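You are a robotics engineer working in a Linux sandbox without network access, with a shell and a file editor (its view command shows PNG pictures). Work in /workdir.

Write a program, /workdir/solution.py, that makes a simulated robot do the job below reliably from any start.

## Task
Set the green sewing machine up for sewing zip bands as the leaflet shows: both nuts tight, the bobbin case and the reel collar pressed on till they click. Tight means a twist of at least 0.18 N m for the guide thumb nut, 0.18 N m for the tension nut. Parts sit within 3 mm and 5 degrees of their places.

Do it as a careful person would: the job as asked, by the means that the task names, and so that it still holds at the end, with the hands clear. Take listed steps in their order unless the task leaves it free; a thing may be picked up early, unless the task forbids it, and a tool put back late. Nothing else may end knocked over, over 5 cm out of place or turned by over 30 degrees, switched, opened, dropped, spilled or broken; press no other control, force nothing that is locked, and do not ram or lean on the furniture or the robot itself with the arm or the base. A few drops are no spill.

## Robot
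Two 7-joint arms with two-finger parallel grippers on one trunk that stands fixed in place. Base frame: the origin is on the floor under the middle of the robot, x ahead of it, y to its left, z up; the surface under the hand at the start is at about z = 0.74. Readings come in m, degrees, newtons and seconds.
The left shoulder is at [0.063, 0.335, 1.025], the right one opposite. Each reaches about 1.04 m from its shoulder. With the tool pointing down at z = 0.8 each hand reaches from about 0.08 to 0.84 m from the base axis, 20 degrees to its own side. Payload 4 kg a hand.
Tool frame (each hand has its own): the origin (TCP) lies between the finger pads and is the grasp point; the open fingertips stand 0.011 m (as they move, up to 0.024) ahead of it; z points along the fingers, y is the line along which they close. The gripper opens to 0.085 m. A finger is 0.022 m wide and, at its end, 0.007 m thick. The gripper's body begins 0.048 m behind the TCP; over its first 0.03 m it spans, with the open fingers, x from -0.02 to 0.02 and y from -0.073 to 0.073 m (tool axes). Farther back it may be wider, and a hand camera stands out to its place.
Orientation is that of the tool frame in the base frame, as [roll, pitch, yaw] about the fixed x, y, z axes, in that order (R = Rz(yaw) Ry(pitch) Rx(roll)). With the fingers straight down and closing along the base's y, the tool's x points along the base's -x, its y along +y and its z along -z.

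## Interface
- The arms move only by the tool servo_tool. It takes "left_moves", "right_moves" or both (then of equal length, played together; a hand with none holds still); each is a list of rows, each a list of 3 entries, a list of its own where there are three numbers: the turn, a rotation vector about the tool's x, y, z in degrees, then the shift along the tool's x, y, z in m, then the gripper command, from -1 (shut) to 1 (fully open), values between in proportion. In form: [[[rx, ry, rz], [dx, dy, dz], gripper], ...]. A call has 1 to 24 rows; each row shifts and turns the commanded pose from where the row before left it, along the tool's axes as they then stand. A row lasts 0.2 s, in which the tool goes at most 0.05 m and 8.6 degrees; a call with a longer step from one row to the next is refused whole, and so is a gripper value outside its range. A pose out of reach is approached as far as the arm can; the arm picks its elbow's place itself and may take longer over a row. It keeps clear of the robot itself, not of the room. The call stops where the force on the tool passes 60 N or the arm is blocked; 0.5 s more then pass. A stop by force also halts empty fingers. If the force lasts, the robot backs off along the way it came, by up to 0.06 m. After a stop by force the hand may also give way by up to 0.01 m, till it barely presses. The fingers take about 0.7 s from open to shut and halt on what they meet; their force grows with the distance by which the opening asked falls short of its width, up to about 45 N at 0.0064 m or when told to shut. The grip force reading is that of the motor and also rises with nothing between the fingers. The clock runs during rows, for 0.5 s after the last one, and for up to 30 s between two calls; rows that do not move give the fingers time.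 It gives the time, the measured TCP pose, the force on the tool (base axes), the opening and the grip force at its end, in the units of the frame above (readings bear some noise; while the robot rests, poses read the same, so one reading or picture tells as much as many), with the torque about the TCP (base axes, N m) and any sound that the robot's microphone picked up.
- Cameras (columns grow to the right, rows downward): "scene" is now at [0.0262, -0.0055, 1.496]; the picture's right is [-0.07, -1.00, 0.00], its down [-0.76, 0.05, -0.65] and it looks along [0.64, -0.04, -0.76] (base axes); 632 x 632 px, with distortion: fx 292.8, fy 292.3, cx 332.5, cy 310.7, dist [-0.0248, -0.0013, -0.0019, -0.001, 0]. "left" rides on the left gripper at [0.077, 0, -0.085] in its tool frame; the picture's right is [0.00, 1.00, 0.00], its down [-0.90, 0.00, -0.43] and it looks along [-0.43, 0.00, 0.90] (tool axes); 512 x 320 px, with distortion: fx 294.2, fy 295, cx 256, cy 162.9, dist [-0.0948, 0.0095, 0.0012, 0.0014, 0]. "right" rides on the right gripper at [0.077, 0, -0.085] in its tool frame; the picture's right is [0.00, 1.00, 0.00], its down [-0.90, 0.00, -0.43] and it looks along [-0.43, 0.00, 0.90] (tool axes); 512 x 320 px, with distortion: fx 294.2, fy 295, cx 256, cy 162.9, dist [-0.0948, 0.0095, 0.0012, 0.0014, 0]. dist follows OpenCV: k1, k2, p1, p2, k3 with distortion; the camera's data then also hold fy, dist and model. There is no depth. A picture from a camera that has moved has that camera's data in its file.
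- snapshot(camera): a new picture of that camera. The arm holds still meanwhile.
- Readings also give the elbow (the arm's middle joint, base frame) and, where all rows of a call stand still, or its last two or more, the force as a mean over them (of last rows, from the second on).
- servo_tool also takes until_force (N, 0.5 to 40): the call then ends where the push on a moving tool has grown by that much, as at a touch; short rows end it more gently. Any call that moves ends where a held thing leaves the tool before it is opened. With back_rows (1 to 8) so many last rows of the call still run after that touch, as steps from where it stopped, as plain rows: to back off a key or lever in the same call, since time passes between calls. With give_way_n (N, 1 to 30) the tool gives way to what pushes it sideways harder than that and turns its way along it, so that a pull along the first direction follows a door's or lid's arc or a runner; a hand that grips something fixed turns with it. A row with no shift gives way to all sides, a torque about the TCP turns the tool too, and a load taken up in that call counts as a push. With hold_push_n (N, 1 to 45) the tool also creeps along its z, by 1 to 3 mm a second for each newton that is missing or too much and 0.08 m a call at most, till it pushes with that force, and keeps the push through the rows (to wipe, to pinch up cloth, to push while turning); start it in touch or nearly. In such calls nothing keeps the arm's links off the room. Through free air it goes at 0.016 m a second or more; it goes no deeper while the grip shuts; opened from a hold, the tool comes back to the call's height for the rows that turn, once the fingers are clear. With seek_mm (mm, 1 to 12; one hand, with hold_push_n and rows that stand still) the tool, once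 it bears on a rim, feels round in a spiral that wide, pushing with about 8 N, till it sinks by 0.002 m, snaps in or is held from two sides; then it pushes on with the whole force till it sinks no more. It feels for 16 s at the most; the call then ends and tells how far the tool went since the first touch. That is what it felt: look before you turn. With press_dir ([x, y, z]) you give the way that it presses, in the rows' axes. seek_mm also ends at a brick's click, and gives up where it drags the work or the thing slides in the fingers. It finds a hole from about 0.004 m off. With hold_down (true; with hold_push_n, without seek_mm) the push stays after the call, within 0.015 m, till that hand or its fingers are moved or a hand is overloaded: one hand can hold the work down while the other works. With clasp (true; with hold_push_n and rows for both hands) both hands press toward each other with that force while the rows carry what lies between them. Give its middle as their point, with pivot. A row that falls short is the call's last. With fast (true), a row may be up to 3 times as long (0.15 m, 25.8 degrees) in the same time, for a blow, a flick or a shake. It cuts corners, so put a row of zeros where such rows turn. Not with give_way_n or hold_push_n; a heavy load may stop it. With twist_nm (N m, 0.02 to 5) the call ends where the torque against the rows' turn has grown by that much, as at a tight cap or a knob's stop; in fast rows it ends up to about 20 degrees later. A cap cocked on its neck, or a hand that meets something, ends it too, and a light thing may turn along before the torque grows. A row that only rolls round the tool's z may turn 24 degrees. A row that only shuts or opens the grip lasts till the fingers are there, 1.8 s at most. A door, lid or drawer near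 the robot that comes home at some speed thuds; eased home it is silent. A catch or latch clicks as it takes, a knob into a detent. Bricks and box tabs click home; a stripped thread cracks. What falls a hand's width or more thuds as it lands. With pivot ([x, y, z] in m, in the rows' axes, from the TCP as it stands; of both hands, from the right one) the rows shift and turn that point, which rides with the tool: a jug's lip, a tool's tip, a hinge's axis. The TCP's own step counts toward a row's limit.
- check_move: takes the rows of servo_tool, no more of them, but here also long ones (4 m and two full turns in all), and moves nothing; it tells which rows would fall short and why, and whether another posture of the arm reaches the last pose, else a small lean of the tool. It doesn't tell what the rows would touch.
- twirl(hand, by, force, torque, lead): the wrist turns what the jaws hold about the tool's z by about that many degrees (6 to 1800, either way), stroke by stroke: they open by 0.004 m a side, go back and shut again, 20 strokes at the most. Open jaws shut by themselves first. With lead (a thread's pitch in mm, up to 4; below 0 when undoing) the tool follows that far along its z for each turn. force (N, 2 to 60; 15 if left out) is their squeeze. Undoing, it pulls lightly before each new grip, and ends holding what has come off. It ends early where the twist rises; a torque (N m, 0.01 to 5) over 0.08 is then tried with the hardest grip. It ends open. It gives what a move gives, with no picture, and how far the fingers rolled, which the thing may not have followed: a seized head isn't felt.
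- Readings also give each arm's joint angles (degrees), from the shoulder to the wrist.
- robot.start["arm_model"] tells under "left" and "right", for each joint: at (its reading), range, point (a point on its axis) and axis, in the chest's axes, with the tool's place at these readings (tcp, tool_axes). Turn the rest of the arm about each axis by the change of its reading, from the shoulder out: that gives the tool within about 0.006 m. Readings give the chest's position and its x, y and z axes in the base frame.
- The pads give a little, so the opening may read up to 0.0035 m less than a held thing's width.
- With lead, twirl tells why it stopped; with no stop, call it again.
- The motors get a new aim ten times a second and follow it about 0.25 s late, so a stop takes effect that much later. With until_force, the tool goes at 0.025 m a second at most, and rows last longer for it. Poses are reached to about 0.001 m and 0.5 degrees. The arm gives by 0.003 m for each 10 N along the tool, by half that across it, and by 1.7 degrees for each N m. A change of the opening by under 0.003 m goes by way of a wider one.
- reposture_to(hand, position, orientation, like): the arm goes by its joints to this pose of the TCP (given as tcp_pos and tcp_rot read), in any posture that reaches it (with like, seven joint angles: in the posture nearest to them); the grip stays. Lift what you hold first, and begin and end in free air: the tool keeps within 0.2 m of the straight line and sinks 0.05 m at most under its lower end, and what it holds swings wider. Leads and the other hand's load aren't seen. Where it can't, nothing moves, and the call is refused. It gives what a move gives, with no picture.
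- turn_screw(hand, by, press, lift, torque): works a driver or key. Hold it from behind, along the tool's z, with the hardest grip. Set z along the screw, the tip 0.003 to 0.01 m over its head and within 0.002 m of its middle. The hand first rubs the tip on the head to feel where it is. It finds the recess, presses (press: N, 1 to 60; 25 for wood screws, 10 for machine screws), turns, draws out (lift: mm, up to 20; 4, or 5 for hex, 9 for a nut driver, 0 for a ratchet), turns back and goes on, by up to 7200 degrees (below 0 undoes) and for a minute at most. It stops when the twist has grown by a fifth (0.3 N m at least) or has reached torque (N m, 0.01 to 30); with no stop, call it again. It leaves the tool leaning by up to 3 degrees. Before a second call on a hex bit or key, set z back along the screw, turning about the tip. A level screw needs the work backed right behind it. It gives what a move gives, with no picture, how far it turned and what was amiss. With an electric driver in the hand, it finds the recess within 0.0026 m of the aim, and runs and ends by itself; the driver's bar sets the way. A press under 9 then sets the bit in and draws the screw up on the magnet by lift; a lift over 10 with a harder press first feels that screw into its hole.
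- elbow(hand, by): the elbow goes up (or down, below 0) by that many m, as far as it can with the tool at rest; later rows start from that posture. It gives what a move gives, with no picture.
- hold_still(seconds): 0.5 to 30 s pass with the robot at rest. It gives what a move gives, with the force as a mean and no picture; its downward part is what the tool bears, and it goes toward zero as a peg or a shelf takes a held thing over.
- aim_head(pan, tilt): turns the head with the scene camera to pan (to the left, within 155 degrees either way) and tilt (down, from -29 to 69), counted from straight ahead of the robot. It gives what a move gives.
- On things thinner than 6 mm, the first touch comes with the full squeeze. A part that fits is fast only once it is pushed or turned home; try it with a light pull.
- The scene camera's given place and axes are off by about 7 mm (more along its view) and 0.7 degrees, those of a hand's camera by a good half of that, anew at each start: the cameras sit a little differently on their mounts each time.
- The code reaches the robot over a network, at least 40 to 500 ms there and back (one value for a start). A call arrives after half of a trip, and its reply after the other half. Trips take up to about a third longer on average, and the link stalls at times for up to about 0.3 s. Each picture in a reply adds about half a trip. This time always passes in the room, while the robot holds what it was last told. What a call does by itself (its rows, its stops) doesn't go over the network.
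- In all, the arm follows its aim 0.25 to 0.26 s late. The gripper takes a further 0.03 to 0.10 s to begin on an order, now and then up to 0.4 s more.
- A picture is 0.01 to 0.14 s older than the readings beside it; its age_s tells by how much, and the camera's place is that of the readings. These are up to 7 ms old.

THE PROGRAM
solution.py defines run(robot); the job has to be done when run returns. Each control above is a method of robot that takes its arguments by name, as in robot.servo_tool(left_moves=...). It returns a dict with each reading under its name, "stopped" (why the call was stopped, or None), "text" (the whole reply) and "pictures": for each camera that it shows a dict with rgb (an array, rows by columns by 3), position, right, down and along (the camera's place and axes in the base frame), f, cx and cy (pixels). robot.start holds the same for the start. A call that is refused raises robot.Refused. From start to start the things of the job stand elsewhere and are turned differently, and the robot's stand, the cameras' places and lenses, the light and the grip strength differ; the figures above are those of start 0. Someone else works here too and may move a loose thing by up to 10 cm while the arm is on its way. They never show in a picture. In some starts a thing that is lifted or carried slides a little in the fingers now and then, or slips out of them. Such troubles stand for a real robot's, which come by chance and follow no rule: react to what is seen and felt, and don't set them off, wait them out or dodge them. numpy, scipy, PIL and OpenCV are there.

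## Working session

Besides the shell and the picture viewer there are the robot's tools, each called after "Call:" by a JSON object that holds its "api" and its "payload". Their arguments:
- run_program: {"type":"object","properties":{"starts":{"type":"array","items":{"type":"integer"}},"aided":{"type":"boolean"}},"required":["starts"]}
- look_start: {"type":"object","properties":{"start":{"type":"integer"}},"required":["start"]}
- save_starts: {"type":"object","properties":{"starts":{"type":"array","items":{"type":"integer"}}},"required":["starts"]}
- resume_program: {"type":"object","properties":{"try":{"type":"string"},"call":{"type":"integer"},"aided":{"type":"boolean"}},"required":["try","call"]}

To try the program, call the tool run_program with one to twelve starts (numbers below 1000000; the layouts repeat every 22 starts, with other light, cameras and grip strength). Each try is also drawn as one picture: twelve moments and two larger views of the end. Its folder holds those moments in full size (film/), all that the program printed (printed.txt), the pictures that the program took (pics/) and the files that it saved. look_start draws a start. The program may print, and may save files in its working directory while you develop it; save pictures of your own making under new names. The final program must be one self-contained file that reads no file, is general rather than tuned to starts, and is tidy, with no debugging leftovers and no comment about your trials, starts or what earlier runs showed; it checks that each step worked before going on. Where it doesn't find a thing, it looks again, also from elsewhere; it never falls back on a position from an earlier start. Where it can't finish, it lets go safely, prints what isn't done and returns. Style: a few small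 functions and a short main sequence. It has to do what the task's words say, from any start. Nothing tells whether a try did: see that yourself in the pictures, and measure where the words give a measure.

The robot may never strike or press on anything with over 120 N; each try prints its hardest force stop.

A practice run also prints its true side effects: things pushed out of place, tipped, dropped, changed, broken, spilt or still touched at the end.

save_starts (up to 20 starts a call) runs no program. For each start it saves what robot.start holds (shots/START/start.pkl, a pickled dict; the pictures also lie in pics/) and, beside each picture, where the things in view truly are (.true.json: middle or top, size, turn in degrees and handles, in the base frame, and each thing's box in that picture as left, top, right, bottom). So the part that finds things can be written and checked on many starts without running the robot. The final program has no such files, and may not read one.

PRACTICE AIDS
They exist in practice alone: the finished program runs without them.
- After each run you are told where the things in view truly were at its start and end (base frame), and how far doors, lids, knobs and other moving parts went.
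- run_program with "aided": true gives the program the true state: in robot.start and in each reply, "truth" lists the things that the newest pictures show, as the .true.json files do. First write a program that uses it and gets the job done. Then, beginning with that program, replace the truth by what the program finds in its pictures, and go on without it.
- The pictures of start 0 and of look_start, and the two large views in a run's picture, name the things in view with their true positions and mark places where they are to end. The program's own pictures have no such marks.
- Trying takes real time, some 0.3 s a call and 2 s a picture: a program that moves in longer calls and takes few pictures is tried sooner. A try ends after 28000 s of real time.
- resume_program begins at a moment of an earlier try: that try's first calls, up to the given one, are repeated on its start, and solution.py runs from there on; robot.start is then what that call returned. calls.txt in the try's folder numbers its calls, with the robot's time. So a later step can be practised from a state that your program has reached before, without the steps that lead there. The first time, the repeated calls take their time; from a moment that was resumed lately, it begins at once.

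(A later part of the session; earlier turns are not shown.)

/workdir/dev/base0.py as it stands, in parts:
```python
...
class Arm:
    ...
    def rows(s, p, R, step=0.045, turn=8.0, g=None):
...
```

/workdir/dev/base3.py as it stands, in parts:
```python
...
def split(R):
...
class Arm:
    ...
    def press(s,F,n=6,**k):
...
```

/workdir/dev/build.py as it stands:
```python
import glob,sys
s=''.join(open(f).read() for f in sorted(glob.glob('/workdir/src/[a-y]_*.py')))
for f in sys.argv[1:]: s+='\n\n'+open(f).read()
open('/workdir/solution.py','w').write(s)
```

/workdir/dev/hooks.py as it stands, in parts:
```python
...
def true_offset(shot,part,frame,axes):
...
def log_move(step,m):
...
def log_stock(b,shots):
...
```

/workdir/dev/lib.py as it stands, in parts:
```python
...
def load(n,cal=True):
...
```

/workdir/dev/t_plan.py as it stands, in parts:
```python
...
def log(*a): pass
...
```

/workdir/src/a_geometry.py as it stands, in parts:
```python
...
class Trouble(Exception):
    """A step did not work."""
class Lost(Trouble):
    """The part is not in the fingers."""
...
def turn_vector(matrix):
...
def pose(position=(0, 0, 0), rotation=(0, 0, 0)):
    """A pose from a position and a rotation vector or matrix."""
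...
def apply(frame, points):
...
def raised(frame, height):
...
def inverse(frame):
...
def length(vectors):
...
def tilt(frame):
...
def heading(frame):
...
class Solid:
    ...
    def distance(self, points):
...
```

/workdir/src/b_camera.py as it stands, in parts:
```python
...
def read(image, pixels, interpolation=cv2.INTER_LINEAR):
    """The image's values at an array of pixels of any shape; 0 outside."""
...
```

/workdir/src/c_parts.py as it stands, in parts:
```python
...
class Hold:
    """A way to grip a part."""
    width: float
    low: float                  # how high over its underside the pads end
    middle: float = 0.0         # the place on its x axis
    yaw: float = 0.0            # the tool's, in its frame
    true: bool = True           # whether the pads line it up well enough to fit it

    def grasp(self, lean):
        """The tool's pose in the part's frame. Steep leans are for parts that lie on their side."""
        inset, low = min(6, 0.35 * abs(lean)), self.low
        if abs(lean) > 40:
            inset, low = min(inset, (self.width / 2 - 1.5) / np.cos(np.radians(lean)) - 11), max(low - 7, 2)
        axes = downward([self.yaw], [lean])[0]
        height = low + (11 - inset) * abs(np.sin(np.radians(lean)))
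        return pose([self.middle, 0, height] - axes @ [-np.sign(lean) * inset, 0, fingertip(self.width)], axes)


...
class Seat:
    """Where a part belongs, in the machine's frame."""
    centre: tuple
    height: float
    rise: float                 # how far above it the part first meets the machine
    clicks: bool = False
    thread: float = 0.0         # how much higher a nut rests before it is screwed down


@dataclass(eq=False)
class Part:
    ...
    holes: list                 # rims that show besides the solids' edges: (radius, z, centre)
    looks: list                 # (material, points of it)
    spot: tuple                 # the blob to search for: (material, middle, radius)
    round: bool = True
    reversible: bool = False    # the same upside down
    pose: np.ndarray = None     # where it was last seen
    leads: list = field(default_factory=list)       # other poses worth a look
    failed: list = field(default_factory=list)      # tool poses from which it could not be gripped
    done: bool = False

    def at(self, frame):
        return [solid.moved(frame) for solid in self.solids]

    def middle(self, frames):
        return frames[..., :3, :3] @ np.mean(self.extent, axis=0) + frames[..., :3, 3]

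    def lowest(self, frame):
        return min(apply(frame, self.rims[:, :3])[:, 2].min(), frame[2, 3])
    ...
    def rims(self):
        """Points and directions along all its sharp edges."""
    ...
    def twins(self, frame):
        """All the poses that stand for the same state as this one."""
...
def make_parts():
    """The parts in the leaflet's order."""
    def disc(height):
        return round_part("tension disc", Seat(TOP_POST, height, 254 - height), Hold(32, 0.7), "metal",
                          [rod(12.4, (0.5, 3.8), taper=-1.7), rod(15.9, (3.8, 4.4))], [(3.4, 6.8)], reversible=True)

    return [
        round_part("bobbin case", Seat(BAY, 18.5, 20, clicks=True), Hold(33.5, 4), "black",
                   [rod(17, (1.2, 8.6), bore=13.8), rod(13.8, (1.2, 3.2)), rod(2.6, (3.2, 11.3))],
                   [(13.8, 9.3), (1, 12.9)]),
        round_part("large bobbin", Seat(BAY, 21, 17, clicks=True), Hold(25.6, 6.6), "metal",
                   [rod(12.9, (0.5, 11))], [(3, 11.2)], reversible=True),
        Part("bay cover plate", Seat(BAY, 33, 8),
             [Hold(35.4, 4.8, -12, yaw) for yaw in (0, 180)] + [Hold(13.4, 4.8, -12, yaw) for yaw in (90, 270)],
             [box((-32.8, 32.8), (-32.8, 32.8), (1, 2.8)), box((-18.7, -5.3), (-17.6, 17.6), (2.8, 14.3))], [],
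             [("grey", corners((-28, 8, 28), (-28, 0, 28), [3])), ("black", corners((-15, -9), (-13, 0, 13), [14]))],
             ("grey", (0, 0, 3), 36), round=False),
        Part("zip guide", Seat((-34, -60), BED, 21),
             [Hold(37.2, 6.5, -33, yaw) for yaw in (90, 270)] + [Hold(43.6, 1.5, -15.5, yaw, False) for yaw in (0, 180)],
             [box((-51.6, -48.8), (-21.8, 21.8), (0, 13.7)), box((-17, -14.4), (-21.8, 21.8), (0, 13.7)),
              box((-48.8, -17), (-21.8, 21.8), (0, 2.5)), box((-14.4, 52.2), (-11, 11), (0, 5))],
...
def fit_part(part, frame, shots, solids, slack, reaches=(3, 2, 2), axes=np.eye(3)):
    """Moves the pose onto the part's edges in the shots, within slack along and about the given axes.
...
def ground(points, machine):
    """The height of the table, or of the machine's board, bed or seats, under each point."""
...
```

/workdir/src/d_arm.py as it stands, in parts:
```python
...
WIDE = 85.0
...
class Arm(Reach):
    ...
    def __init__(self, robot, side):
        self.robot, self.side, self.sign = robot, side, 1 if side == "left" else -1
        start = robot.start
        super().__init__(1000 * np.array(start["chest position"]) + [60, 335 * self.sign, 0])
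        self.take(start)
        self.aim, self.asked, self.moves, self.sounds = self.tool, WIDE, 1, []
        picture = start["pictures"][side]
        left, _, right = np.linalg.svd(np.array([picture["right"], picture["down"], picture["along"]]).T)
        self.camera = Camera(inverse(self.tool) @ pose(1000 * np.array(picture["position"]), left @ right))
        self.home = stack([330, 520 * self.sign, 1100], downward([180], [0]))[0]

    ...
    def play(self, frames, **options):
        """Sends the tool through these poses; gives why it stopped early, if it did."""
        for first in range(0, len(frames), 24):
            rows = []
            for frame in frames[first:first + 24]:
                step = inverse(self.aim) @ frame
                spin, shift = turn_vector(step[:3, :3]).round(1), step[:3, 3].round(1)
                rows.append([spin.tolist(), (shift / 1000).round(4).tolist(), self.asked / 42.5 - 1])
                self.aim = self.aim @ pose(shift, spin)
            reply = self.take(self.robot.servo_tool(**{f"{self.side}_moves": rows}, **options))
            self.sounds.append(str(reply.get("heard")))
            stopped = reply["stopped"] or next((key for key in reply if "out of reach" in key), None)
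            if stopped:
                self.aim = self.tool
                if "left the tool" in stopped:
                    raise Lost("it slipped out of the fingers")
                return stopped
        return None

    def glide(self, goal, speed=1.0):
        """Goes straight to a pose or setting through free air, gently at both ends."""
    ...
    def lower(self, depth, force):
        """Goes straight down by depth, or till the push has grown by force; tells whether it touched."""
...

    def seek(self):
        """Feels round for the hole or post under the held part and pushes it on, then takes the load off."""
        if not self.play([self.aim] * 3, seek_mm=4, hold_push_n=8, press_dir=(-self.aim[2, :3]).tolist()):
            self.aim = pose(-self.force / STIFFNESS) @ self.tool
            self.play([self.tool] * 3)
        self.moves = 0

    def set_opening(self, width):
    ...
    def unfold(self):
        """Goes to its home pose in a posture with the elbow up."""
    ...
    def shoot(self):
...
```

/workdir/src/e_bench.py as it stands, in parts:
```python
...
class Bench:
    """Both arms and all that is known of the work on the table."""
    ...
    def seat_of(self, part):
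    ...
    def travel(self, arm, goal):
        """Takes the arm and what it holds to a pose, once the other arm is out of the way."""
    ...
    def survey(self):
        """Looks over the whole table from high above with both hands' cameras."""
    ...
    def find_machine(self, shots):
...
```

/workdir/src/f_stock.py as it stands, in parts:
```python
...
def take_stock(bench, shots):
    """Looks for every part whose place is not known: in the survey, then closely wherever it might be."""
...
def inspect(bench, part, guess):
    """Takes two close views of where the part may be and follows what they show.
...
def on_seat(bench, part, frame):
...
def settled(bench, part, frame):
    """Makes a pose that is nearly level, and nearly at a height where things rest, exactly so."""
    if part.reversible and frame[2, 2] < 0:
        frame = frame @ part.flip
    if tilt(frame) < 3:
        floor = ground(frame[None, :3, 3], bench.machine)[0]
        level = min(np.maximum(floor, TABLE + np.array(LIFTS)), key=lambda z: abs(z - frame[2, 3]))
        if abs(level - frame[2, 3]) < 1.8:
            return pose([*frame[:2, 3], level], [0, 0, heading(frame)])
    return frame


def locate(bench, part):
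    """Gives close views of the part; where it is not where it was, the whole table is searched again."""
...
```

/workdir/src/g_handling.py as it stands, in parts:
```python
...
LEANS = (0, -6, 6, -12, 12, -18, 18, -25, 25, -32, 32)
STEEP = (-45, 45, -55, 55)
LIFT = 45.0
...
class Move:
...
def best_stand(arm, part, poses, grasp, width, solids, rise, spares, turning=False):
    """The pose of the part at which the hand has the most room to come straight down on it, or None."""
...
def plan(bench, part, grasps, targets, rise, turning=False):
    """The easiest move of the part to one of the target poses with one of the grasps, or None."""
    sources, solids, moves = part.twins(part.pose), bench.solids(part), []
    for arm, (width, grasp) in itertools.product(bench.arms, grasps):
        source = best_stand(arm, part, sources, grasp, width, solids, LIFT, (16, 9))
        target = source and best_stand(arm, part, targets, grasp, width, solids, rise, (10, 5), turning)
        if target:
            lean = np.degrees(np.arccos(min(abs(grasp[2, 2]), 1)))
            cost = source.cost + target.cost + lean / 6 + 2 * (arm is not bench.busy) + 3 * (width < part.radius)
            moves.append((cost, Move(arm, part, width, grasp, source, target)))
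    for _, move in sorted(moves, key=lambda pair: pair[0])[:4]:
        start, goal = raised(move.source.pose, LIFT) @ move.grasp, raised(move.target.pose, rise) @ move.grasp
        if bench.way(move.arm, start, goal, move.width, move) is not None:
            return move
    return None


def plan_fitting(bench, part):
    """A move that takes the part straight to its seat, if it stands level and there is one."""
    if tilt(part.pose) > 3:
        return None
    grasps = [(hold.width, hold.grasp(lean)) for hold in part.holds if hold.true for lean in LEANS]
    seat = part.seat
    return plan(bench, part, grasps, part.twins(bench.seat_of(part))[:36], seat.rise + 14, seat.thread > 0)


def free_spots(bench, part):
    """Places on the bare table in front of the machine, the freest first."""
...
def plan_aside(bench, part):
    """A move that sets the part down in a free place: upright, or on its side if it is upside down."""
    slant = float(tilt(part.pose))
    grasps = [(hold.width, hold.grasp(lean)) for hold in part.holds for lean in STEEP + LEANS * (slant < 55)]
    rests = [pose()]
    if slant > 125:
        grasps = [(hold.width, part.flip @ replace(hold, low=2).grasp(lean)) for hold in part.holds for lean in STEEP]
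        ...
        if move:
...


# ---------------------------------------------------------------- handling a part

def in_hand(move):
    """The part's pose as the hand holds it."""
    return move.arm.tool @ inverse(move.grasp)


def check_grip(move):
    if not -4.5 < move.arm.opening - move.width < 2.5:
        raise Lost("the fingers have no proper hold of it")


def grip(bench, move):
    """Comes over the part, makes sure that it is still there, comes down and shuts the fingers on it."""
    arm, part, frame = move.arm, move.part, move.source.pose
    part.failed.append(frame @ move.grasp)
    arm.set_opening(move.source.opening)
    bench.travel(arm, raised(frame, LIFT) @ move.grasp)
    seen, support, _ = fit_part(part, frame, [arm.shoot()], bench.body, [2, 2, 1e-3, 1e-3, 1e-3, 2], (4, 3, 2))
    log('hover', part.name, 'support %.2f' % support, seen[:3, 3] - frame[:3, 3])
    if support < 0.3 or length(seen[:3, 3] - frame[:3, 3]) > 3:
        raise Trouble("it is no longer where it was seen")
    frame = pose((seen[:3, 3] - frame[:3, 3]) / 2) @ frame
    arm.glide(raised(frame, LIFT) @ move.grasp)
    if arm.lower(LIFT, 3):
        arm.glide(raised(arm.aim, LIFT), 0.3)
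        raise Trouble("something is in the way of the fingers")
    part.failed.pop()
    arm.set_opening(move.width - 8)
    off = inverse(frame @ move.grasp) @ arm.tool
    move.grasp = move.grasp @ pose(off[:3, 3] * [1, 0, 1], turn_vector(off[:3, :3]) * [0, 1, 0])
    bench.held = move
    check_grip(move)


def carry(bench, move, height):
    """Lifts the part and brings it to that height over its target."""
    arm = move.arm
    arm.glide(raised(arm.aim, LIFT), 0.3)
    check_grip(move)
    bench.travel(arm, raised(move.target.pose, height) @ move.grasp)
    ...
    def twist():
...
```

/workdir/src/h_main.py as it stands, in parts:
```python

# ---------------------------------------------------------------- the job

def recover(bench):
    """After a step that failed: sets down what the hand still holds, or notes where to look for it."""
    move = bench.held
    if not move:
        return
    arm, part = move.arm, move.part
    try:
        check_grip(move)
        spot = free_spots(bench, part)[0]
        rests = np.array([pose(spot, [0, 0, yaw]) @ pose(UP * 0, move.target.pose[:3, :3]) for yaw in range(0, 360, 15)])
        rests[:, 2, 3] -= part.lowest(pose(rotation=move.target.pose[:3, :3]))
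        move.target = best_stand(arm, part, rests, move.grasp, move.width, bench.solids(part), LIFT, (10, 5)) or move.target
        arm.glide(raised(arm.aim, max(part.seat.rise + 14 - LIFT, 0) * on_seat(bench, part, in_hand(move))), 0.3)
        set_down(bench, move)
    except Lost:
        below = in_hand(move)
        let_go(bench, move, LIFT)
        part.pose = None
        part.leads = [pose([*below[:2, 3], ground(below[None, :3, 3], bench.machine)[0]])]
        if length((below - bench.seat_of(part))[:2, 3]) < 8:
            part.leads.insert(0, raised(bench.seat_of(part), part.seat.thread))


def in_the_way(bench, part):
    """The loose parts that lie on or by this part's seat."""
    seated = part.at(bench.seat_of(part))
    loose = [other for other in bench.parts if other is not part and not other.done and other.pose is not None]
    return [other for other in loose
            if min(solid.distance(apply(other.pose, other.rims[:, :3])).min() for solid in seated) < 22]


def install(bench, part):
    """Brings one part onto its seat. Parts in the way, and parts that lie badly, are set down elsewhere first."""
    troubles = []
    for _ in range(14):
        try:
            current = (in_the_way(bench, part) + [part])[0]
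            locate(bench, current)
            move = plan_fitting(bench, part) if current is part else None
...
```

```bash
cd /workdir
cat dev/lib2.py dev/t_plan.py; python - <<'E'
import pickle,glob,re,collections
out=collections.defaultdict(dict)
for d in sorted(glob.glob('runs/02[89]_start*')+glob.glob('runs/030_start*')):
    n=int(d.split('start')[1])
    for f in sorted(glob.glob(d+'/s0[01]*.pkl'))[:16]:
        T=pickle.load(open(f,'rb'))['truth']; T=T.get('things',[]) if isinstance(T,dict) else T
        for t in T or []:
            if not re.search('bobbin|cover|guide|tension|cone|reel|machine|leaflet',t['name']):
                out[n][(t['name'],)+tuple(round(1000*c) for c in t['centre'][:2])]=([round(1000*s) for s in t['size']],round(t['yaw']))
for n in sorted(out): print(n,[(k[0][:9],k[1:],v[0][:2],v[1]) for k,v in out[n].items()])
E
```

```text
from lib import *
import os
def rdir(n): return glob.glob(f'/workdir/runs/0[23][890]_start{n}')[-1] if n in(0,4) else (glob.glob(f'/workdir/runs/029_start{n}')+glob.glob(f'/workdir/runs/030_start{n}'))[0]
def shot_of(f,cams=None):
    d=pickle.load(open(f,'rb')); d['rgb']=cv2.imdecode(d['png'],1)
    s=Shot(d,cams[d['side']] if cams else Camera(d['mount'],d['wood']),d['tool'],d['open']); s.truth=d['truth']; s.side=d['side']; s.open=d['open']; s.file=f; return s
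class Data:
    def __init__(s,n):
        s.n=n; s.d=f'/workdir/runs/028_start{n}' if n in(0,4) else rdir(n); I=pickle.load(open(s.d+'/index.pkl','rb')); s.m=I['machine']; s.idx=I['idx']
        s.cams={k:Camera(*v) for k,v in I['cams'].items()}; s.body=[b.moved(s.m) for b in BODY]; s.c={}
        if os.path.exists(s.d+'/recal.pkl'): s.m,s.cams['left'].mount,s.cams['right'].mount=pickle.load(open(s.d+'/recal.pkl','rb'))
    def __getitem__(s,i):
        if i not in s.c: s.c[i]=shot_of(s.d+'/s%03d.pkl'%i,s.cams)
        return s.c[i]
    @property
    def survey(s): return [s[i] for i in range(16)]
    def close(s,name):
        for k,c,a,b in s.idx:
            if k==name:
                T=[t for t in s[a].truth+s[b].truth if t['name']==k]
                if T:
                    t=min(T,key=lambda t:length(np.array(t['centre'])*1e3-c))
                    if length(np.array(t['centre'])*1e3-c)<1: yield t,[s[a],s[b]]

class true_parts:
    def __init__(s,n):
        s.parts=make_parts(); T=list(TT[n])
        for p in s.parts:
            t=next((t for t in T if t['name']==p.name),None); T.remove(t); p.t=t
            p.c=np.multiply(t['centre'],1e3); p.pose=pose(p.c,turn([0,0,t['yaw']])@turn([t['tilt'],0,0]))@pose(-np.mean(p.extent,0))

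def overlay(s,part,f,r=None,size=200,c=None):
    c=part.middle(f) if c is None else c; im,to=crop(s,c,r or part.size*.55+6,size); im=(255*(im/255)**.6).astype('u1')
    for q in to(outline(part,f,s,[])[1]): cv2.circle(im,tuple(q.round().astype(int).tolist()),1,(0,255,0),-1)
    return im
from lib2 import *
from multiprocessing import Pool
def log(*a): pass
class Fake:
    def __init__(s,n): s.start=pickle.load(open(f'/workdir/shots/{n}/start.pkl','rb'))
def bench(n):
    b=Bench(Fake(n)); D=Data(n); m=D.m
    for a in b.arms: a.aim=a.tool=a.home
    b.arms[0].camera,b.arms[1].camera=D.cams['left'],D.cams['right']
    b.machine=m; b.body=[s.moved(m) for s in BODY]; b.fixed=b.body+[s.moved(m) for s in CONTROLS+POSTS+SEATS]+backdrop(D.survey,m)
    b.parts=true_parts(n).parts
    for p in b.parts:
        if p.t['tilt']<3: p.pose=settled(b,p,p.pose)
        else:
            V=next(D.close(p.name))[1]; p.pose=max(sightings(p,V,m,b.solids(p),3,20),key=lambda g:g.sure).pose
    return b
def follow(a,route): a.trail=np.vstack([a.trail,route])[-12:]; a.aim=a.tool=frames_of(route[-1:])[0]
Arm.follow=follow
def job(n):
    b=bench(n); out=[]
    for part in b.parts:
        for _ in range(4):
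            t=time.time(); cur=(in_the_way(b,part)+[part])[0]; m=plan_fitting(b,part) if cur is part else None; direct=m is not None
            try:
                m=m or plan_aside(b,cur)
                if not m: raise Trouble('no grip')
                t=time.time()-t; a=m.arm; a.opening=m.source.opening
                b.travel(a,raised(m.source.pose,LIFT)@m.grasp); b.held=m; a.opening=m.width
                b.travel(a,raised(m.target.pose,part.seat.rise+14 if direct else LIFT)@m.grasp); b.held=None
            except Trouble as e: out.append((n,cur.name,'TROUBLE',str(e))); b.held=None; cur.pose=b.seat_of(cur); break
            out.append((n,cur.name,'fit' if direct else 'ASIDE',a.side[0],m.width,round(np.degrees(np.arcsin(m.grasp[2,0]))),round(tilt(cur.pose)),round(m.source.cost),round(m.source.opening-m.width),round(m.target.cost),round(m.target.opening-m.width),round(a.setting(m.target.pose@m.grasp)[3]),int(m.target.stroke),round(t,1)))
            cur.pose=m.target.pose
            if direct: part.done=True; break
    return out
if __name__=='__main__':
    R=sum(Pool(2).map(job,[int(a) for a in sys.argv[1:]] or range(22)),[])
    for k in NAMES:
        print(k); F=[r for r in R if r[1]==k and r[2]=='fit']
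        if F:
            print('   ',' '.join('%d%s%+d/%d,%d%s'%(r[0],r[3],r[5],r[7],r[9],'s%d'%r[12] if r[12] else '') for r in F),'t',max(r[-1] for r in F), 'small spare',sum(r[8]<16 for r in F),sum(r[10]<10 for r in F))
        for r in R:
            if r[1]==k and r[2]!='fit': print('     ',r)
0 [('parts blo', (534, 275), [135, 210], -93), ('scrap tra', (567, 570), [130, 110], -90), ('parts blo', (572, -480), [135, 210], -104), ('brass thu', (587, 775), [32, 32], -90)]
1 [('parts blo', (647, 332), [135, 210], -90), ('scrap tra', (617, 620), [130, 110], -90), ('parts blo', (647, -392), [135, 210], -90)]
2 [('parts blo', (647, 382), [135, 210], -90), ('parts blo', (553, -373), [135, 210], -98), ('scrap tra', (617, 670), [130, 110], -90)]
3 [('scrap tra', (567, 570), [130, 110], -90), ('parts blo', (605, 324), [135, 210], -93), ('brass thu', (587, 775), [32, 32], -90), ('parts blo', (594, -434), [135, 210], -87)]
4 [('parts blo', (647, 332), [135, 210], -90), ('scrap tra', (617, 620), [130, 110], -90), ('brass thu', (637, 825), [32, 32], -90), ('parts blo', (647, -392), [135, 210], -90)]
5 [('parts blo', (572, 423), [135, 210], -91), ('scrap tra', (567, 670), [130, 110], -90), ('parts blo', (604, -384), [135, 210], -79)]
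6 [('scrap tra', (567, 620), [130, 110], -90), ('parts blo', (633, 344), [135, 210], -99), ('parts blo', (597, -385), [135, 210], -88)]
7 [('scrap tra', (567, 570), [130, 110], -90), ('parts blo', (622, 279), [135, 210], -94), ('parts blo', (569, -459), [135, 210], -93), ('brass thu', (587, 775), [32, 32], -90), ('seat spri', (587, 775), [37, 37], -90)]
8 [('scrap tra', (567, 570), [130, 110], -90), ('parts blo', (577, 266), [135, 210], -90), ('parts blo', (513, -455), [135, 210], -101), ('brass thu', (587, 775), [32, 32], -90), ('seat spri', (587, 775), [37, 37], -90)]
9 [('parts blo', (564, 400), [135, 210], -83), ('scrap tra', (567, 670), [130, 110], -90), ('parts blo', (597, -342), [135, 210], -90)]
10 [('scrap tra', (567, 570), [130, 110], -90), ('parts blo', (624, 271), [135, 210], -93), ('brass thu', (587, 775), [32, 32], -90), ('seat spri', (587, 775), [37, 37], -90), ('parts blo', (638, -483), [135, 210], -100)]
11 [('parts blo', (647, 382), [135, 210], -90), ('scrap tra', (617, 670), [130, 110], -90), ('parts blo', (622, -391), [135, 210], -70)]
12 [('parts blo', (597, 382), [135, 210], -90), ('scrap tra', (567, 670), [130, 110], -90), ('parts blo', (596, -336), [135, 210], -88)]
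13 [('scrap tra', (567, 570), [130, 110], -90), ('parts blo', (589, 273), [135, 210], -88), ('brass thu', (587, 775), [32, 32], -90), ('parts blo', (624, -455), [135, 210], -86)]
14 [('parts blo', (604, 425), [135, 210], -94), ('scrap tra', (567, 720), [130, 110], -90), ('parts blo', (651, -318), [135, 210], -107), ('delivery ', (707, -740), [235, 235], -90)]
15 [('parts blo', (606, 398), [135, 210], -90), ('scrap tra', (567, 670), [130, 110], -90), ('parts blo', (633, -350), [135, 210], -62)]
16 [('scrap tra', (567, 570), [130, 110], -90), ('parts blo', (600, 299), [135, 210], -104), ('parts blo', (573, -488), [135, 210], -99), ('brass thu', (587, 775), [32, 32], -90)]
17 [('parts blo', (603, 338), [135, 210], -88), ('scrap tra', (567, 620), [130, 110], -90), ('parts blo', (483, -428), [135, 210], -57)]
18 [('scrap tra', (567, 520), [130, 110], -90), ('brass thu', (587, 725), [32, 32], -90), ('parts blo', (533, -509), [135, 210], -123), ('seat spri', (587, 725), [37, 37], -90), ('parts blo', (587, 218), [135, 210], -87)]
19 [('parts blo', (536, 415), [135, 210], -99), ('scrap tra', (567, 670), [130, 110], -90), ('parts blo', (532, -353), [135, 210], -115)]
20 [('parts blo', (592, 373), [135, 210], -91), ('scrap tra', (567, 670), [130, 110], -90), ('parts blo', (549, -343), [135, 210], -91)]
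21 [('parts blo', (603, 376), [135, 210], -88), ('scrap tra', (567, 670), [130, 110], -90), ('parts blo', (624, -334), [135, 210], -85)]
```

```bash
cd /workdir && python - <<'E'
import re
def sub(f,a,b,n=1):
    s=open(f).read(); assert s.count(a)>=1,(f,a); open(f,'w').write(s.replace(a,b) if n==0 else s.replace(a,b,n))
f='src/c_parts.py'
sub(f,'''    true: bool = True           # whether the pads line it up well enough to fit it

''','''    true: bool = True           # whether the pads line it up well enough to fit it
    steepest: float = 32.0      # with more lean the pads would get too little of its side

    @property
    def leans(self):
        return tuple(lean for lean in (0, -6, 6, -12, 12, -18, 18, -25, 25, -32, 32) if abs(lean) <= self.steepest)

''')
sub(f,'''    thread: float = 0.0         # how much higher a nut rests before it is screwed down
''','''    thread: float = 0.0         # how much higher a nut rests before it is screwed down
    slack: float = 3.5          # any higher than this, and it may have caught on a rim
''')
sub(f,'Hold(32, 0.7)','Hold(32, 0.7, steepest=18)')
sub(f,'Hold(33.5, 4)','Hold(33.5, 3.6, steepest=18)')
sub(f,'Seat(BAY, 21, 17, clicks=True), Hold(25.6, 6.6)','Seat(BAY, 21, 17), Hold(25.6, 5.2, steepest=18)')
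sub(f,'Seat(BAY, 33, 8)','Seat(BAY, 33, 8, slack=1.3)')
f='src/d_arm.py'
sub(f,'''        self.aim, self.asked, self.moves, self.sounds = self.tool, WIDE, 1, []
''','''        self.aim, self.asked, self.moves, self.heard = self.tool, WIDE, 1, ""
''')
sub(f,'''            self.sounds.append(str(reply.get("heard")))
''','''            self.heard += str(reply.get("heard") or "")
''')
sub(f,'''    def seek(self):''','''    def press(self):
        """Pushes down with about 12 N from a touch, and eases off without ever pulling."""
        stopped = self.play([raised(self.aim, -z) for z in (1.5, 3, 4.5, 4.5, 4.5, 3, 2, 1)])
        if stopped:
            raise Trouble(f"the {self.side} arm was stopped: {stopped}")

    def seek(self):''')
f='src/f_stock.py'
sub(f,'''    if tilt(frame) < 3:
''','''    if tilt(frame) < np.clip(170 / part.size, 3, 7):
''')
sub(f,'< 1.8:','< 2.8:')
E
sed -n 1,8p src/g_handling.py
```

```text
# ---------------------------------------------------------------- planning how to move a part

LEANS = (0, -6, 6, -12, 12, -18, 18, -25, 25, -32, 32)
STEEP = (-45, 45, -55, 55)
LIFT = 45.0
```

```bash
cd /workdir && python - <<'E'
def sub(f,a,b,n=1):
    s=open(f).read(); assert s.count(a)>=1,(f,a); open(f,'w').write(s.replace(a,b) if n==0 else s.replace(a,b,n))
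f='src/f_stock.py'
sub(f,'''        floor = ground(frame[None, :3, 3], bench.machine)[0]
''','''        floor = TABLE + part.seat.height if on_seat(bench, part, frame) else ground(frame[None, :3, 3], bench.machine)[0]
''')
f='src/c_parts.py'
sub(f,'''    done: bool = False
''','''    shifts: int = 0             # how often it has been set down elsewhere
    done: bool = False
''')
f='src/g_handling.py'
s=open(f).read()
s=s.replace('LEANS = (0, -6, 6, -12, 12, -18, 18, -25, 25, -32, 32)\n','')
s=s.replace('''    """The easiest move of the part to one of the target poses with one of the grasps, or None."""
    sources, solids, moves = part.twins(part.pose), bench.solids(part), []
    for arm, (width, grasp) in itertools.product(bench.arms, grasps):
        source = best_stand(arm, part, sources, grasp, width, solids, LIFT, (16, 9))
        target = source and best_stand(arm, part, targets, grasp, width, solids, rise, (10, 5), turning)
''','''    """The easiest move of the part to one of the target poses with one of the grasps, or None.
    Without targets, it is gripped and let go where it is."""
    sources, solids, moves = part.twins(part.pose), bench.solids(part), []
    for arm, (width, grasp) in itertools.product(bench.arms, grasps):
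        if targets is None:
            source = target = best_stand(arm, part, sources[:36], grasp, width, solids, rise, (10, 5), turning)
        else:
            source = best_stand(arm, part, sources, grasp, width, solids, LIFT, (16, 9))
            target = source and best_stand(arm, part, targets, grasp, width, solids, rise, (10, 5), turning)
''')
s=s.replace('''    grasps = [(hold.width, hold.grasp(lean)) for hold in part.holds if hold.true for lean in LEANS]
    seat = part.seat
    return plan(bench, part, grasps, part.twins(bench.seat_of(part))[:36], seat.rise + 14, seat.thread > 0)
''','''    grasps = [(hold.width, hold.grasp(lean)) for hold in part.holds if hold.true for lean in hold.leans]
    targets = None if on_seat(bench, part, part.pose) else part.twins(bench.seat_of(part))[:36]
    return plan(bench, part, grasps, targets, part.seat.approach, part.seat.thread > 0)
''')
s=s.replace('for lean in STEEP + LEANS * (slant < 55)]','for lean in STEEP + hold.leans * (slant < 55)]')
head=s[:s.index('# ---------------------------------------------------------------- handling a part')]
tail='''# ---------------------------------------------------------------- handling a part

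TIGHT = 0.27    # N m


def in_hand(move):
    """The part's pose as the hand holds it."""
    return move.arm.tool @ inverse(move.grasp)


def check_grip(move):
    if not -4.5 < move.arm.opening - move.width < 2.5:
        log('opening', move.arm.opening, 'force', move.arm.force)
        raise Lost("the fingers have no proper hold of it")


def grip(bench, move):
    """Comes over the part, makes sure that it is still there, comes down and shuts the fingers on it."""
    arm, part, frame = move.arm, move.part, move.source.pose
    part.failed.append(frame @ move.grasp)
    arm.set_opening(move.source.opening)
    bench.travel(arm, raised(frame, LIFT) @ move.grasp)
    seen, support, _ = fit_part(part, frame, [arm.shoot()], bench.body, [2, 2, 1e-3, 1e-3, 1e-3, 2], (4, 3, 2))
    log('hover', part.name, 'support %.2f' % support, seen[:3, 3] - frame[:3, 3])
    if support < 0.27 or length(seen[:3, 3] - frame[:3, 3]) > 3:
        raise Trouble("it is no longer where it was seen")
    goal = pose((seen[:3, 3] - frame[:3, 3]) / 2) @ frame @ move.grasp
    arm.glide(raised(goal, LIFT))
    for allowed in (0, 0.7, 0.7):
        if arm.tool[2, 3] - goal[2, 3] > allowed and arm.lower(arm.tool[2, 3] - goal[2, 3], 3):
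            arm.glide(raised(arm.aim, LIFT), 0.3)
            raise Trouble("something is in the way of the fingers")
    bench.held = move
    arm.set_opening(move.width - 8)
    off = inverse(goal) @ arm.tool
    log('gripped', 'off', arm.tool[:3, 3] - goal[:3, 3], 'opening %.1f' % (arm.opening - move.width), arm.force)
    move.grasp = move.grasp @ pose(off[:3, 3] * [1, 0, 1], turn_vector(off[:3, :3]) * [0, 1, 0])
    check_grip(move)
    part.failed.pop()


def carry(bench, move, height):
    """Lifts the part and brings it to that height over its target."""
    arm = move.arm
    arm.glide(raised(arm.aim, max(height, LIFT) if on_seat(bench, move.part, in_hand(move)) else LIFT), 0.3)
    check_grip(move)
    bench.travel(arm, raised(move.target.pose, height) @ move.grasp)
    check_grip(move)


def let_go(bench, move):
    """Opens the fingers and draws them straight up."""
    arm, part = move.arm, move.part
    part.pose, bench.held = in_hand(move), None
    arm.set_opening(move.target.opening)
    arm.glide(raised(arm.aim, max(part.seat.approach, LIFT) if on_seat(bench, part, part.pose) else LIFT), 0.3)


def set_down(bench, move):
    carry(bench, move, LIFT)
    if not move.arm.lower(LIFT + 12, 2.5):
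        raise Trouble("it does not come down on the table")
    let_go(bench, move)
    move.part.shifts += 1


def look_in_hand(move):
    """Sees how the part sits between the fingers now, in case it has slid."""
    arm, part = move.arm, move.part
    shot = arm.shoot()
    frame, support, _ = fit_part(part, in_hand(move), [shot], [], [2, 0.3, 1, 0.3, 3, 0.3], (6, 4, 3, 2, 2), arm.tool[:3, :3])
    slid = (frame[:3, 3] - in_hand(move)[:3, 3]) @ arm.tool[:3, :3]
    log('in hand', part.name, 'shot', shot.n, 'support %.2f' % support, slid, 'tilt %.1f' % tilt(frame), 'true', true_offset(shot, part, in_hand(move), arm.tool))


def shortfall(move):
    """How far the held part still is above its seat or, a nut, above the thread."""
    return in_hand(move)[2, 3] - TABLE - move.part.seat.height - move.part.seat.thread


def push_home(move):
    """Lowers the part onto its seat, feeling round where it meets a rim, and presses on it till what has to
    click has snapped in."""
    arm, seat = move.arm, move.part.seat
    arm.heard = ""
    for _ in range(4):
        if shortfall(move) > seat.slack and not arm.lower(shortfall(move) + 7, 3):
            raise Trouble("it meets nothing on its seat")
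        log('lowered', 'short %.1f' % shortfall(move), arm.force, arm.heard)
        if shortfall(move) < seat.slack:
            loose = seat.clicks or "pop" in arm.heard
            if loose:
                arm.press()
                log('pressed', 'short %.1f' % shortfall(move), arm.force, arm.heard)
            if not loose or arm.heard.rfind("snap") > arm.heard.rfind("pop"):
                return check_grip(move)
        arm.seek()
        log('sought', 'short %.1f' % shortfall(move), in_hand(move)[:2, 3] - move.target.pose[:2, 3], arm.reply['stopped'], arm.heard)
    raise Trouble("it does not go onto its seat")


def tighten(move):
    """Screws the held nut down stroke by stroke till it bears the twist."""
    arm, axis, stroke = move.arm, move.target.pose[:3, 3], move.target.stroke
    turns = np.clip(move.part.seat.thread + shortfall(move), 0, move.part.seat.thread)
    start, turned = arm.aim, 0.0

    def swung(angle, total):
        return pose(axis - UP * min(total / 360, turns), [0, 0, -angle]) @ pose(-axis) @ start

    def swing(first, last, **options):
        angles = np.linspace(first, last, int(abs(last - first) / 8) + 2)[1:]
        return arm.play([swung(angle, turned + angle * (last > first)) for angle in angles], **options)

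    while turned < 360 * (turns + 4):
        arm.set_opening(move.width - 4)
        check_grip(move)
        angle, twists = stroke, []
        if swing(0, stroke, twist_nm=0.1):
            angle = (heading(start @ inverse(arm.tool)) + 20) % 360 - 20
            arm.set_opening(move.width - 8)
            while angle < stroke and len(twists) < 20:
                swing(angle, angle + 2.5)
                angle += 2.5
                twists.append((arm.torque + np.cross(arm.tool[:3, 3] - axis, arm.force) / 1000)[2])
                if sum(twists[-3:]) / 3 > TIGHT:
                    log('twists', np.round(np.multiply(twists, 100)), 'at %.0f' % (turned + angle), arm.heard)
                    if turned + angle < 360 * (turns - 2.5):
                        raise Trouble("it binds before it is screwed down")
                    return
            log('twists', np.round(np.multiply(twists, 100)), 'so far at %.0f' % (turned + angle), arm.heard)
        turned += angle
        arm.set_opening(move.target.opening)
        swing(angle, 0)
    raise Trouble("it does not get tight")


def check_seated(bench, move):
    """Looks whether the part has stayed on its seat; in doubt, from two more sides."""
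    part, seat = move.part, bench.seat_of(move.part)
    shot = move.arm.shoot()
    seen, support, _ = fit_part(part, seat, [shot], bench.body, [1, 1, 2, 2, 2, 2])
    log('seated', part.name, 'support %.2f' % support, seen[:3, 3] - seat[:3, 3], 'tilt %.1f' % tilt(seen), move.arm.heard, 'true', true_offset(shot, part, seat, pose()))
    if support < 0.3 or length(seen[:3, 3] - seat[:3, 3]) > 2.8 or tilt(seen) > 5:
        if not inspect(bench, part, seat) or length(part.pose[:3, 3] - seat[:3, 3]) > 3 or tilt(part.pose) > 5:
            raise Trouble("it has not stayed on its seat")
    part.pose, part.done = seat, True


def fit(bench, move):
    """Carries the part to its seat, makes it fast there and lets it go."""
    arm, seat = move.arm, move.part.seat
    if move.source is not move.target:
        carry(bench, move, seat.approach)
        look_in_hand(move)
        arm.glide(raised(move.target.pose, seat.approach) @ move.grasp)
    push_home(move)
    try:
        if seat.thread:
            tighten(move)
    finally:
        let_go(bench, move)
    check_seated(bench, move)
'''
open(f,'w').write(head+tail)
sub('src/c_parts.py','''    slack: float = 3.5          # any higher than this, and it may have caught on a rim
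''','''    slack: float = 3.5          # any higher than this, and it may have caught on a rim

    @property
    def approach(self):
        return self.rise + 14
''')
open('src/h_main.py','w').write('''

# ---------------------------------------------------------------- the job

def empty_hand(bench):
    """After a step that failed: sets down what the hand still holds, or notes where to look for what it has lost."""
    move = bench.held
    if not move:
        return
    part = move.part
    try:
        check_grip(move)
        lie = pose(rotation=move.target.pose[:3, :3])
        for spot in free_spots(bench, part)[:30:10]:
            rests = np.array([pose(spot - UP * part.lowest(lie), [0, 0, yaw]) @ lie for yaw in range(0, 360, 15)])
            target = best_stand(move.arm, part, rests, move.grasp, move.width, bench.solids(part), LIFT, (10, 5))
            if target:
                return set_down(bench, replace(move, target=target))
        set_down(bench, replace(move, target=move.source))
    except Lost:
        below, seat = in_hand(move)[:3, 3], bench.seat_of(part)
        let_go(bench, move)
        part.pose, part.leads = None, [pose([*below[:2], ground(below[None], bench.machine)[0]])]
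        if length(below[:2] - seat[:2, 3]) < 8:
            part.leads.insert(0, raised(seat, part.seat.thread))


def neighbours(bench, part, frame, reach):
    """The loose parts that lie within reach of where this one would be at that pose, the nearest first."""
    loose = [other for other in bench.parts if other is not part and not other.done and other.pose is not None]
    gaps = {other: min(solid.distance(apply(other.pose, other.rims[:, :3])).min() for solid in part.at(frame))
            for other in loose}
    return sorted((other for other in loose if gaps[other] < reach), key=gaps.get)


def next_move(bench, part):
    """Fitting the part if that can be done; else setting it, or a part that is in the way, down elsewhere."""
    seat = bench.seat_of(part)
    crowd = neighbours(bench, part, seat, 22)
    if not crowd:
        locate(bench, part)
        move = plan_fitting(bench, part)
        if move:
            return fit, move
        crowd = [part] + neighbours(bench, part, part.pose, 90) + neighbours(bench, part, seat, 90)
        crowd.sort(key=lambda other: 0 if other is part and tilt(part.pose) > 3 else other.shifts)
    for other in crowd:
        if other is not part:
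            locate(bench, other)
        move = plan_aside(bench, other)
        if move:
            return set_down, move
    raise Trouble("neither hand can get a grip on it")


def install(bench, part):
    """Brings one part onto its seat, starting over wherever a step fails."""
    reason = "it cannot be held as needed"
    for _ in range(16):
        try:
            empty_hand(bench)
            step, move = next_move(bench, part)
            log_move(step, move)
            grip(bench, move)
            step(bench, move)
        except Missing:
            raise
        except Trouble as trouble:
            log('TROUBLE', part.name, trouble)
            reason = trouble
        if part.done:
            return
    raise Trouble(f"the {part.name} could not be fitted: {reason}")


def stand_clear(bench, failures):
    """Leaves the hands empty and away from the work, as far as that can be done."""
    for step in (empty_hand, Bench.park):
        try:
            step(bench)
        except failures as trouble:
            print(f"The hands may not be clear: {trouble}.")


def run(robot):
    bench, failures = Bench(robot), (Trouble, robot.Refused)
    try:
        for arm in bench.arms:
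            arm.unfold()
        shots = bench.survey()
        bench.find_machine(shots)
        take_stock(bench, shots)
        log_stock(bench, shots)
        for part in bench.parts:
            install(bench, part)
    except failures as trouble:
        print(f"Stopped: {trouble}. Not done:", ", ".join(part.name for part in bench.parts if not part.done))
    stand_clear(bench, failures)
''')
s=open('dev/t_plan.py').read()
s=s.replace("cur=(in_the_way(b,part)+[part])[0]","cur=(neighbours(b,part,b.seat_of(part),22)+[part])[0]")
open('dev/t_plan.py','w').write(s)
E
time OMP_NUM_THREADS=1 python dev/t_plan.py 0 3 10 19 20 14 2>&1 | cut -c1-200
```

```text
bobbin case
    0r-12/0,5 3r-12/0,5 10r-18/0,4 19l-12/0,6 20l-12/0,6 14l-12/0,6 t 0.5 small spare 0 0
large bobbin
      (0, 'large bobbin', 'ASIDE', 'r', 25.6, 12, 0, 1, 16, 0, 10, 105, 0, 0.4)
      (0, 'large bobbin', 'ASIDE', 'r', 25.6, 0, 0, 0, 16, 0, 10, 240, 0, 0.5)
      (0, 'large bobbin', 'ASIDE', 'r', 25.6, 0, 0, 0, 16, 0, 10, 240, 0, 0.5)
      (0, 'large bobbin', 'ASIDE', 'r', 25.6, 0, 0, 0, 16, 0, 10, 240, 0, 0.5)
      (3, 'large bobbin', 'ASIDE', 'l', 25.6, 0, 0, 0, 16, 0, 10, 240, 0, 0.5)
      (3, 'large bobbin', 'ASIDE', 'l', 25.6, 0, 0, 0, 16, 0, 10, 240, 0, 0.8)
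      (3, 'large bobbin', 'ASIDE', 'l', 25.6, 0, 0, 0, 16, 0, 10, 240, 0, 0.8)
      (3, 'large bobbin', 'ASIDE', 'l', 25.6, 0, 0, 0, 16, 0, 10, 240, 0, 0.5)
      (10, 'large bobbin', 'ASIDE', 'l', 25.6, 0, 0, 0, 16, 0, 10, 240, 0, 0.3)
      (10, 'large bobbin', 'ASIDE', 'l', 25.6, 0, 0, 0, 16, 0, 10, 240, 0, 0.5)
      (10, 'large bobbin', 'ASIDE', 'l', 25.6, 0, 0, 0, 16, 0, 10, 240, 0, 0.4)
      (10, 'large bobbin', 'ASIDE', 'l', 25.6, 0, 0, 0, 16, 0, 10, 240, 0, 0.5)
      (19, 'large bobbin', 'ASIDE', 'l', 25.6, 0, 0, 1, 16, 0, 10, 240, 0, 0.3)
      (19, 'large bobbin', 'ASIDE', 'l', 25.6, 0, 0, 0, 16, 0, 10, 240, 0, 0.4)
      (19, 'large bobbin', 'ASIDE', 'l', 25.6, 0, 0, 0, 16, 0, 10, 240, 0, 0.4)
      (19, 'large bobbin', 'ASIDE', 'l', 25.6, 0, 0, 0, 16, 0, 10, 240, 0, 0.4)
      (20, 'large bobbin', 'ASIDE', 'l', 25.6, 0, 0, 0, 16, 0, 10, 0, 0, 0.3)
      (20, 'large bobbin', 'ASIDE', 'l', 25.6, 0, 0, 0, 16, 0, 10, 0, 0, 0.5)
      (20, 'large bobbin', 'ASIDE', 'l', 25.6, 0, 0, 0, 16, 0, 10, 0, 0, 0.5)
      (20, 'large bobbin', 'ASIDE', 'l', 25.6, 0, 0, 0, 16, 0, 10, 0, 0, 0.5)
      (14, 'large bobbin', 'ASIDE', 'l', 25.6, 0, 0, 0, 16, 0, 10, 240, 0, 0.3)
      (14, 'large bobbin', 'ASIDE', 'l', 25.6, 0, 0, 0, 16, 0, 10, 240, 0, 0.4)
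      (14, 'large bobbin', 'ASIDE', 'l', 25.6, 0, 0, 0, 16, 0, 10, 240, 0, 0.4)
      (14, 'large bobbin', 'ASIDE', 'l', 25.6, 0, 0, 0, 16, 0, 10, 240, 0, 0.4)
bay cover plate
    0l-12/0,0 3l-12/0,0 10r-12/0,2 19l-12/0,0 20l-12/0,0 14l-12/0,0 t 0.6 small spare 0 0
      (10, 'bay cover plate', 'ASIDE', 'l', 35.4, -6, 0, 0, 16, 1, 10, 135, 0, 0.7)
      (14, 'bay cover plate', 'ASIDE', 'l', 13.4, 6, 9, 1, 16, 1, 10, 15, 0, 0.3)
zip guide
    0l-25/0,3 3r-25/0,5 10r-25/0,5 19r-25/0,1 20r-32/12,1 14r-32/10,1 t 3.8 small spare 0 0
      (0, 'zip guide', 'ASIDE', 'r', 43.6, 25, 0, 0, 16, 2, 10, 300, 0, 5.4)
      (3, 'zip guide', 'ASIDE', 'r', 43.6, 12, 0, 0, 16, 1, 10, 90, 0, 0.3)
      (10, 'zip guide', 'ASIDE', 'r', 37.2, -6, 0, 0, 16, 0, 10, 150, 0, 2.2)
      (19, 'zip guide', 'ASIDE', 'r', 37.2, 18, 0, 0, 16, 0, 10, 315, 0, 0.3)
guide thumb nut
    0r-12/0,24s40 3l-18/0,15s60 10l-18/0,13s70 19r-12/0,19s50 20r-18/0,18s60 14r-18/0,16s60 t 2.3 small spare 0 0
      (3, 'guide thumb nut', 'ASIDE', 'r', 25.6, 55, 0, 5, 16, 3, 10, 120, 0, 1.1)
      (10, 'guide thumb nut', 'ASIDE', 'l', 25.6, -45, 180, 5, 16, 0, 10, 60, 0, 0.2)
      (10, 'guide thumb nut', 'ASIDE', 'l', 25.6, 45, 90, 0, 16, 1, 10, 225, 0, 0.1)
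tension disc
    0r+0/0,0 0r+0/0,0 3r+0/0,0 3r+0/0,0 10r+0/0,0 10r+0/0,0 19r+6/0,0 19r-6/0,0 20r+6/0,0 20r+6/0,0 14r+12/0,0 14r+12/0,0 t 0.3 small spare 0 0
tension spring
    0l+12/0,0 3r-12/2,0 10l+12/0,0 19r+6/0,1 20l+6/0,1 14l-6/0,1 t 0.8 small spare 0 0
tension nut
    0r+0/0,4s290 3r+0/0,4s280 10r+0/0,4s290 19r+12/0,6s150 20l+0/0,6s290 14l+0/0,4s280 t 0.8 small spare 0 0
      (19, 'tension nut', 'ASIDE', 'r', 27.6, -45, 89, 0, 16, 0, 10, 360, 0, 0.1)
cone dish
    0r-12/0,0 3r-12/0,0 10r-12/0,0 19r-12/0,0 20r-12/0,0 14r-12/0,0 t 0.3 small spare 0 0
small thread cone
    0r-18/0,0 3r-18/0,0 10r-12/0,0 19r+25/0,0 20r-12/0,0 14r+32/0,0 t 0.4 small spare 0 0
zip reel
    0l+6/0,0 3l+6/0,0 10r+18/0,0 19l+0/0,0 20l+0/0,0 14l+0/0,0 t 0.5 small spare 0 0
reel collar
    0l+0/0,0 3l-6/0,0 10r+0/0,0 19l-12/0,0 20l+0/0,0 14l-6/1,0 t 0.6 small spare 0 0
      (3, 'reel collar', 'ASIDE', 'r', 27.4, 18, 0, 1, 16, 0, 10, 120, 0, 0.5)
      (20, 'reel collar', 'ASIDE', 'l', 27.4, 25, 26, 2, 16, 0, 10, 45, 0, 2.3)
real	1m1.129s
user	1m52.912s
sys	0m1.987s
```

```bash
cd /workdir && python - <<'E'
def sub(f,a,b,n=1):
    s=open(f).read(); assert s.count(a)>=1,(f,a); open(f,'w').write(s.replace(a,b) if n==0 else s.replace(a,b,n))
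f='src/c_parts.py'
sub(f,'''    slack: float = 3.5 ''','''    play: float = 0.0           # how far it slides on by itself after the pads have come to rest
    slack: float = 3.5 ''')
sub(f,'Seat(BAY, 21, 17)','Seat(BAY, 21, 17, play=1.4, slack=4.5)')
sub('src/g_handling.py','''    targets = None if on_seat(bench, part, part.pose) else part.twins(bench.seat_of(part))[:36]
''','''    targets = None if on_seat(bench, part, part.pose) else part.twins(raised(bench.seat_of(part), part.seat.play))[:36]
''')
E
time OMP_NUM_THREADS=1 python dev/t_plan.py 0 19 2>&1 | head -5 | cut -c1-200; python dev/build.py dev/hooks.py && python -c "import solution"
```

```text
bobbin case
    0r-12/0,5 19l-12/0,6 t 0.7 small spare 0 0
large bobbin
    0r-18/0,0 19l-18/0,0 t 0.2 small spare 0 0
bay cover plate
real	0m19.072s
user	0m35.755s
sys	0m1.126s
```

```bash
cd /workdir && grep -h -o -E "stopped in row[^'\"]*" -r runs/0[12]*/printed.txt runs/0[12]*/log.txt 2>/dev/null | sed -E 's/[0-9.]+/N/g' | sort | uniq -c | sort -rn | head -20
```

```text
     15 stopped in row N (left hand): the force on the tool changed by as much as was asked; the commanded pose now lies on the row
     11 stopped in row N (right hand): the force on the tool changed by as much as was asked; the commanded pose now lies on the row
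      7 stopped in row N (right hand): the torque grew by the amount asked; the commanded pose is now the measured one  
      2 stopped in row N (right hand): the held thing left the tool; the commanded pose is now the measured one  
      2 stopped in row N (left hand): it sank and bears again, or is held from two sides; the commanded pose is now the measured one {
      2 stopped in row N (left hand): it sank and bears again, or is held from two sides; the commanded pose is now the measured one
      1 stopped in row N (right hand): the torque grew by the amount asked; the commanded pose is now the measured one
      1 stopped in row N (right hand): the force on the tool passed its limit at N N (the readings are from after the stop); the commanded pose is now the measured one {
      1 stopped in row N (right hand): it sank and bears again, or is held from two sides; the commanded pose is now the measured one {
      1 stopped in row N (right hand): it sank and bears again, or is held from two sides; the commanded pose is now the measured one
      1 stopped in row N (left hand): the torque grew by the amount asked; the commanded pose is now the measured one  
```

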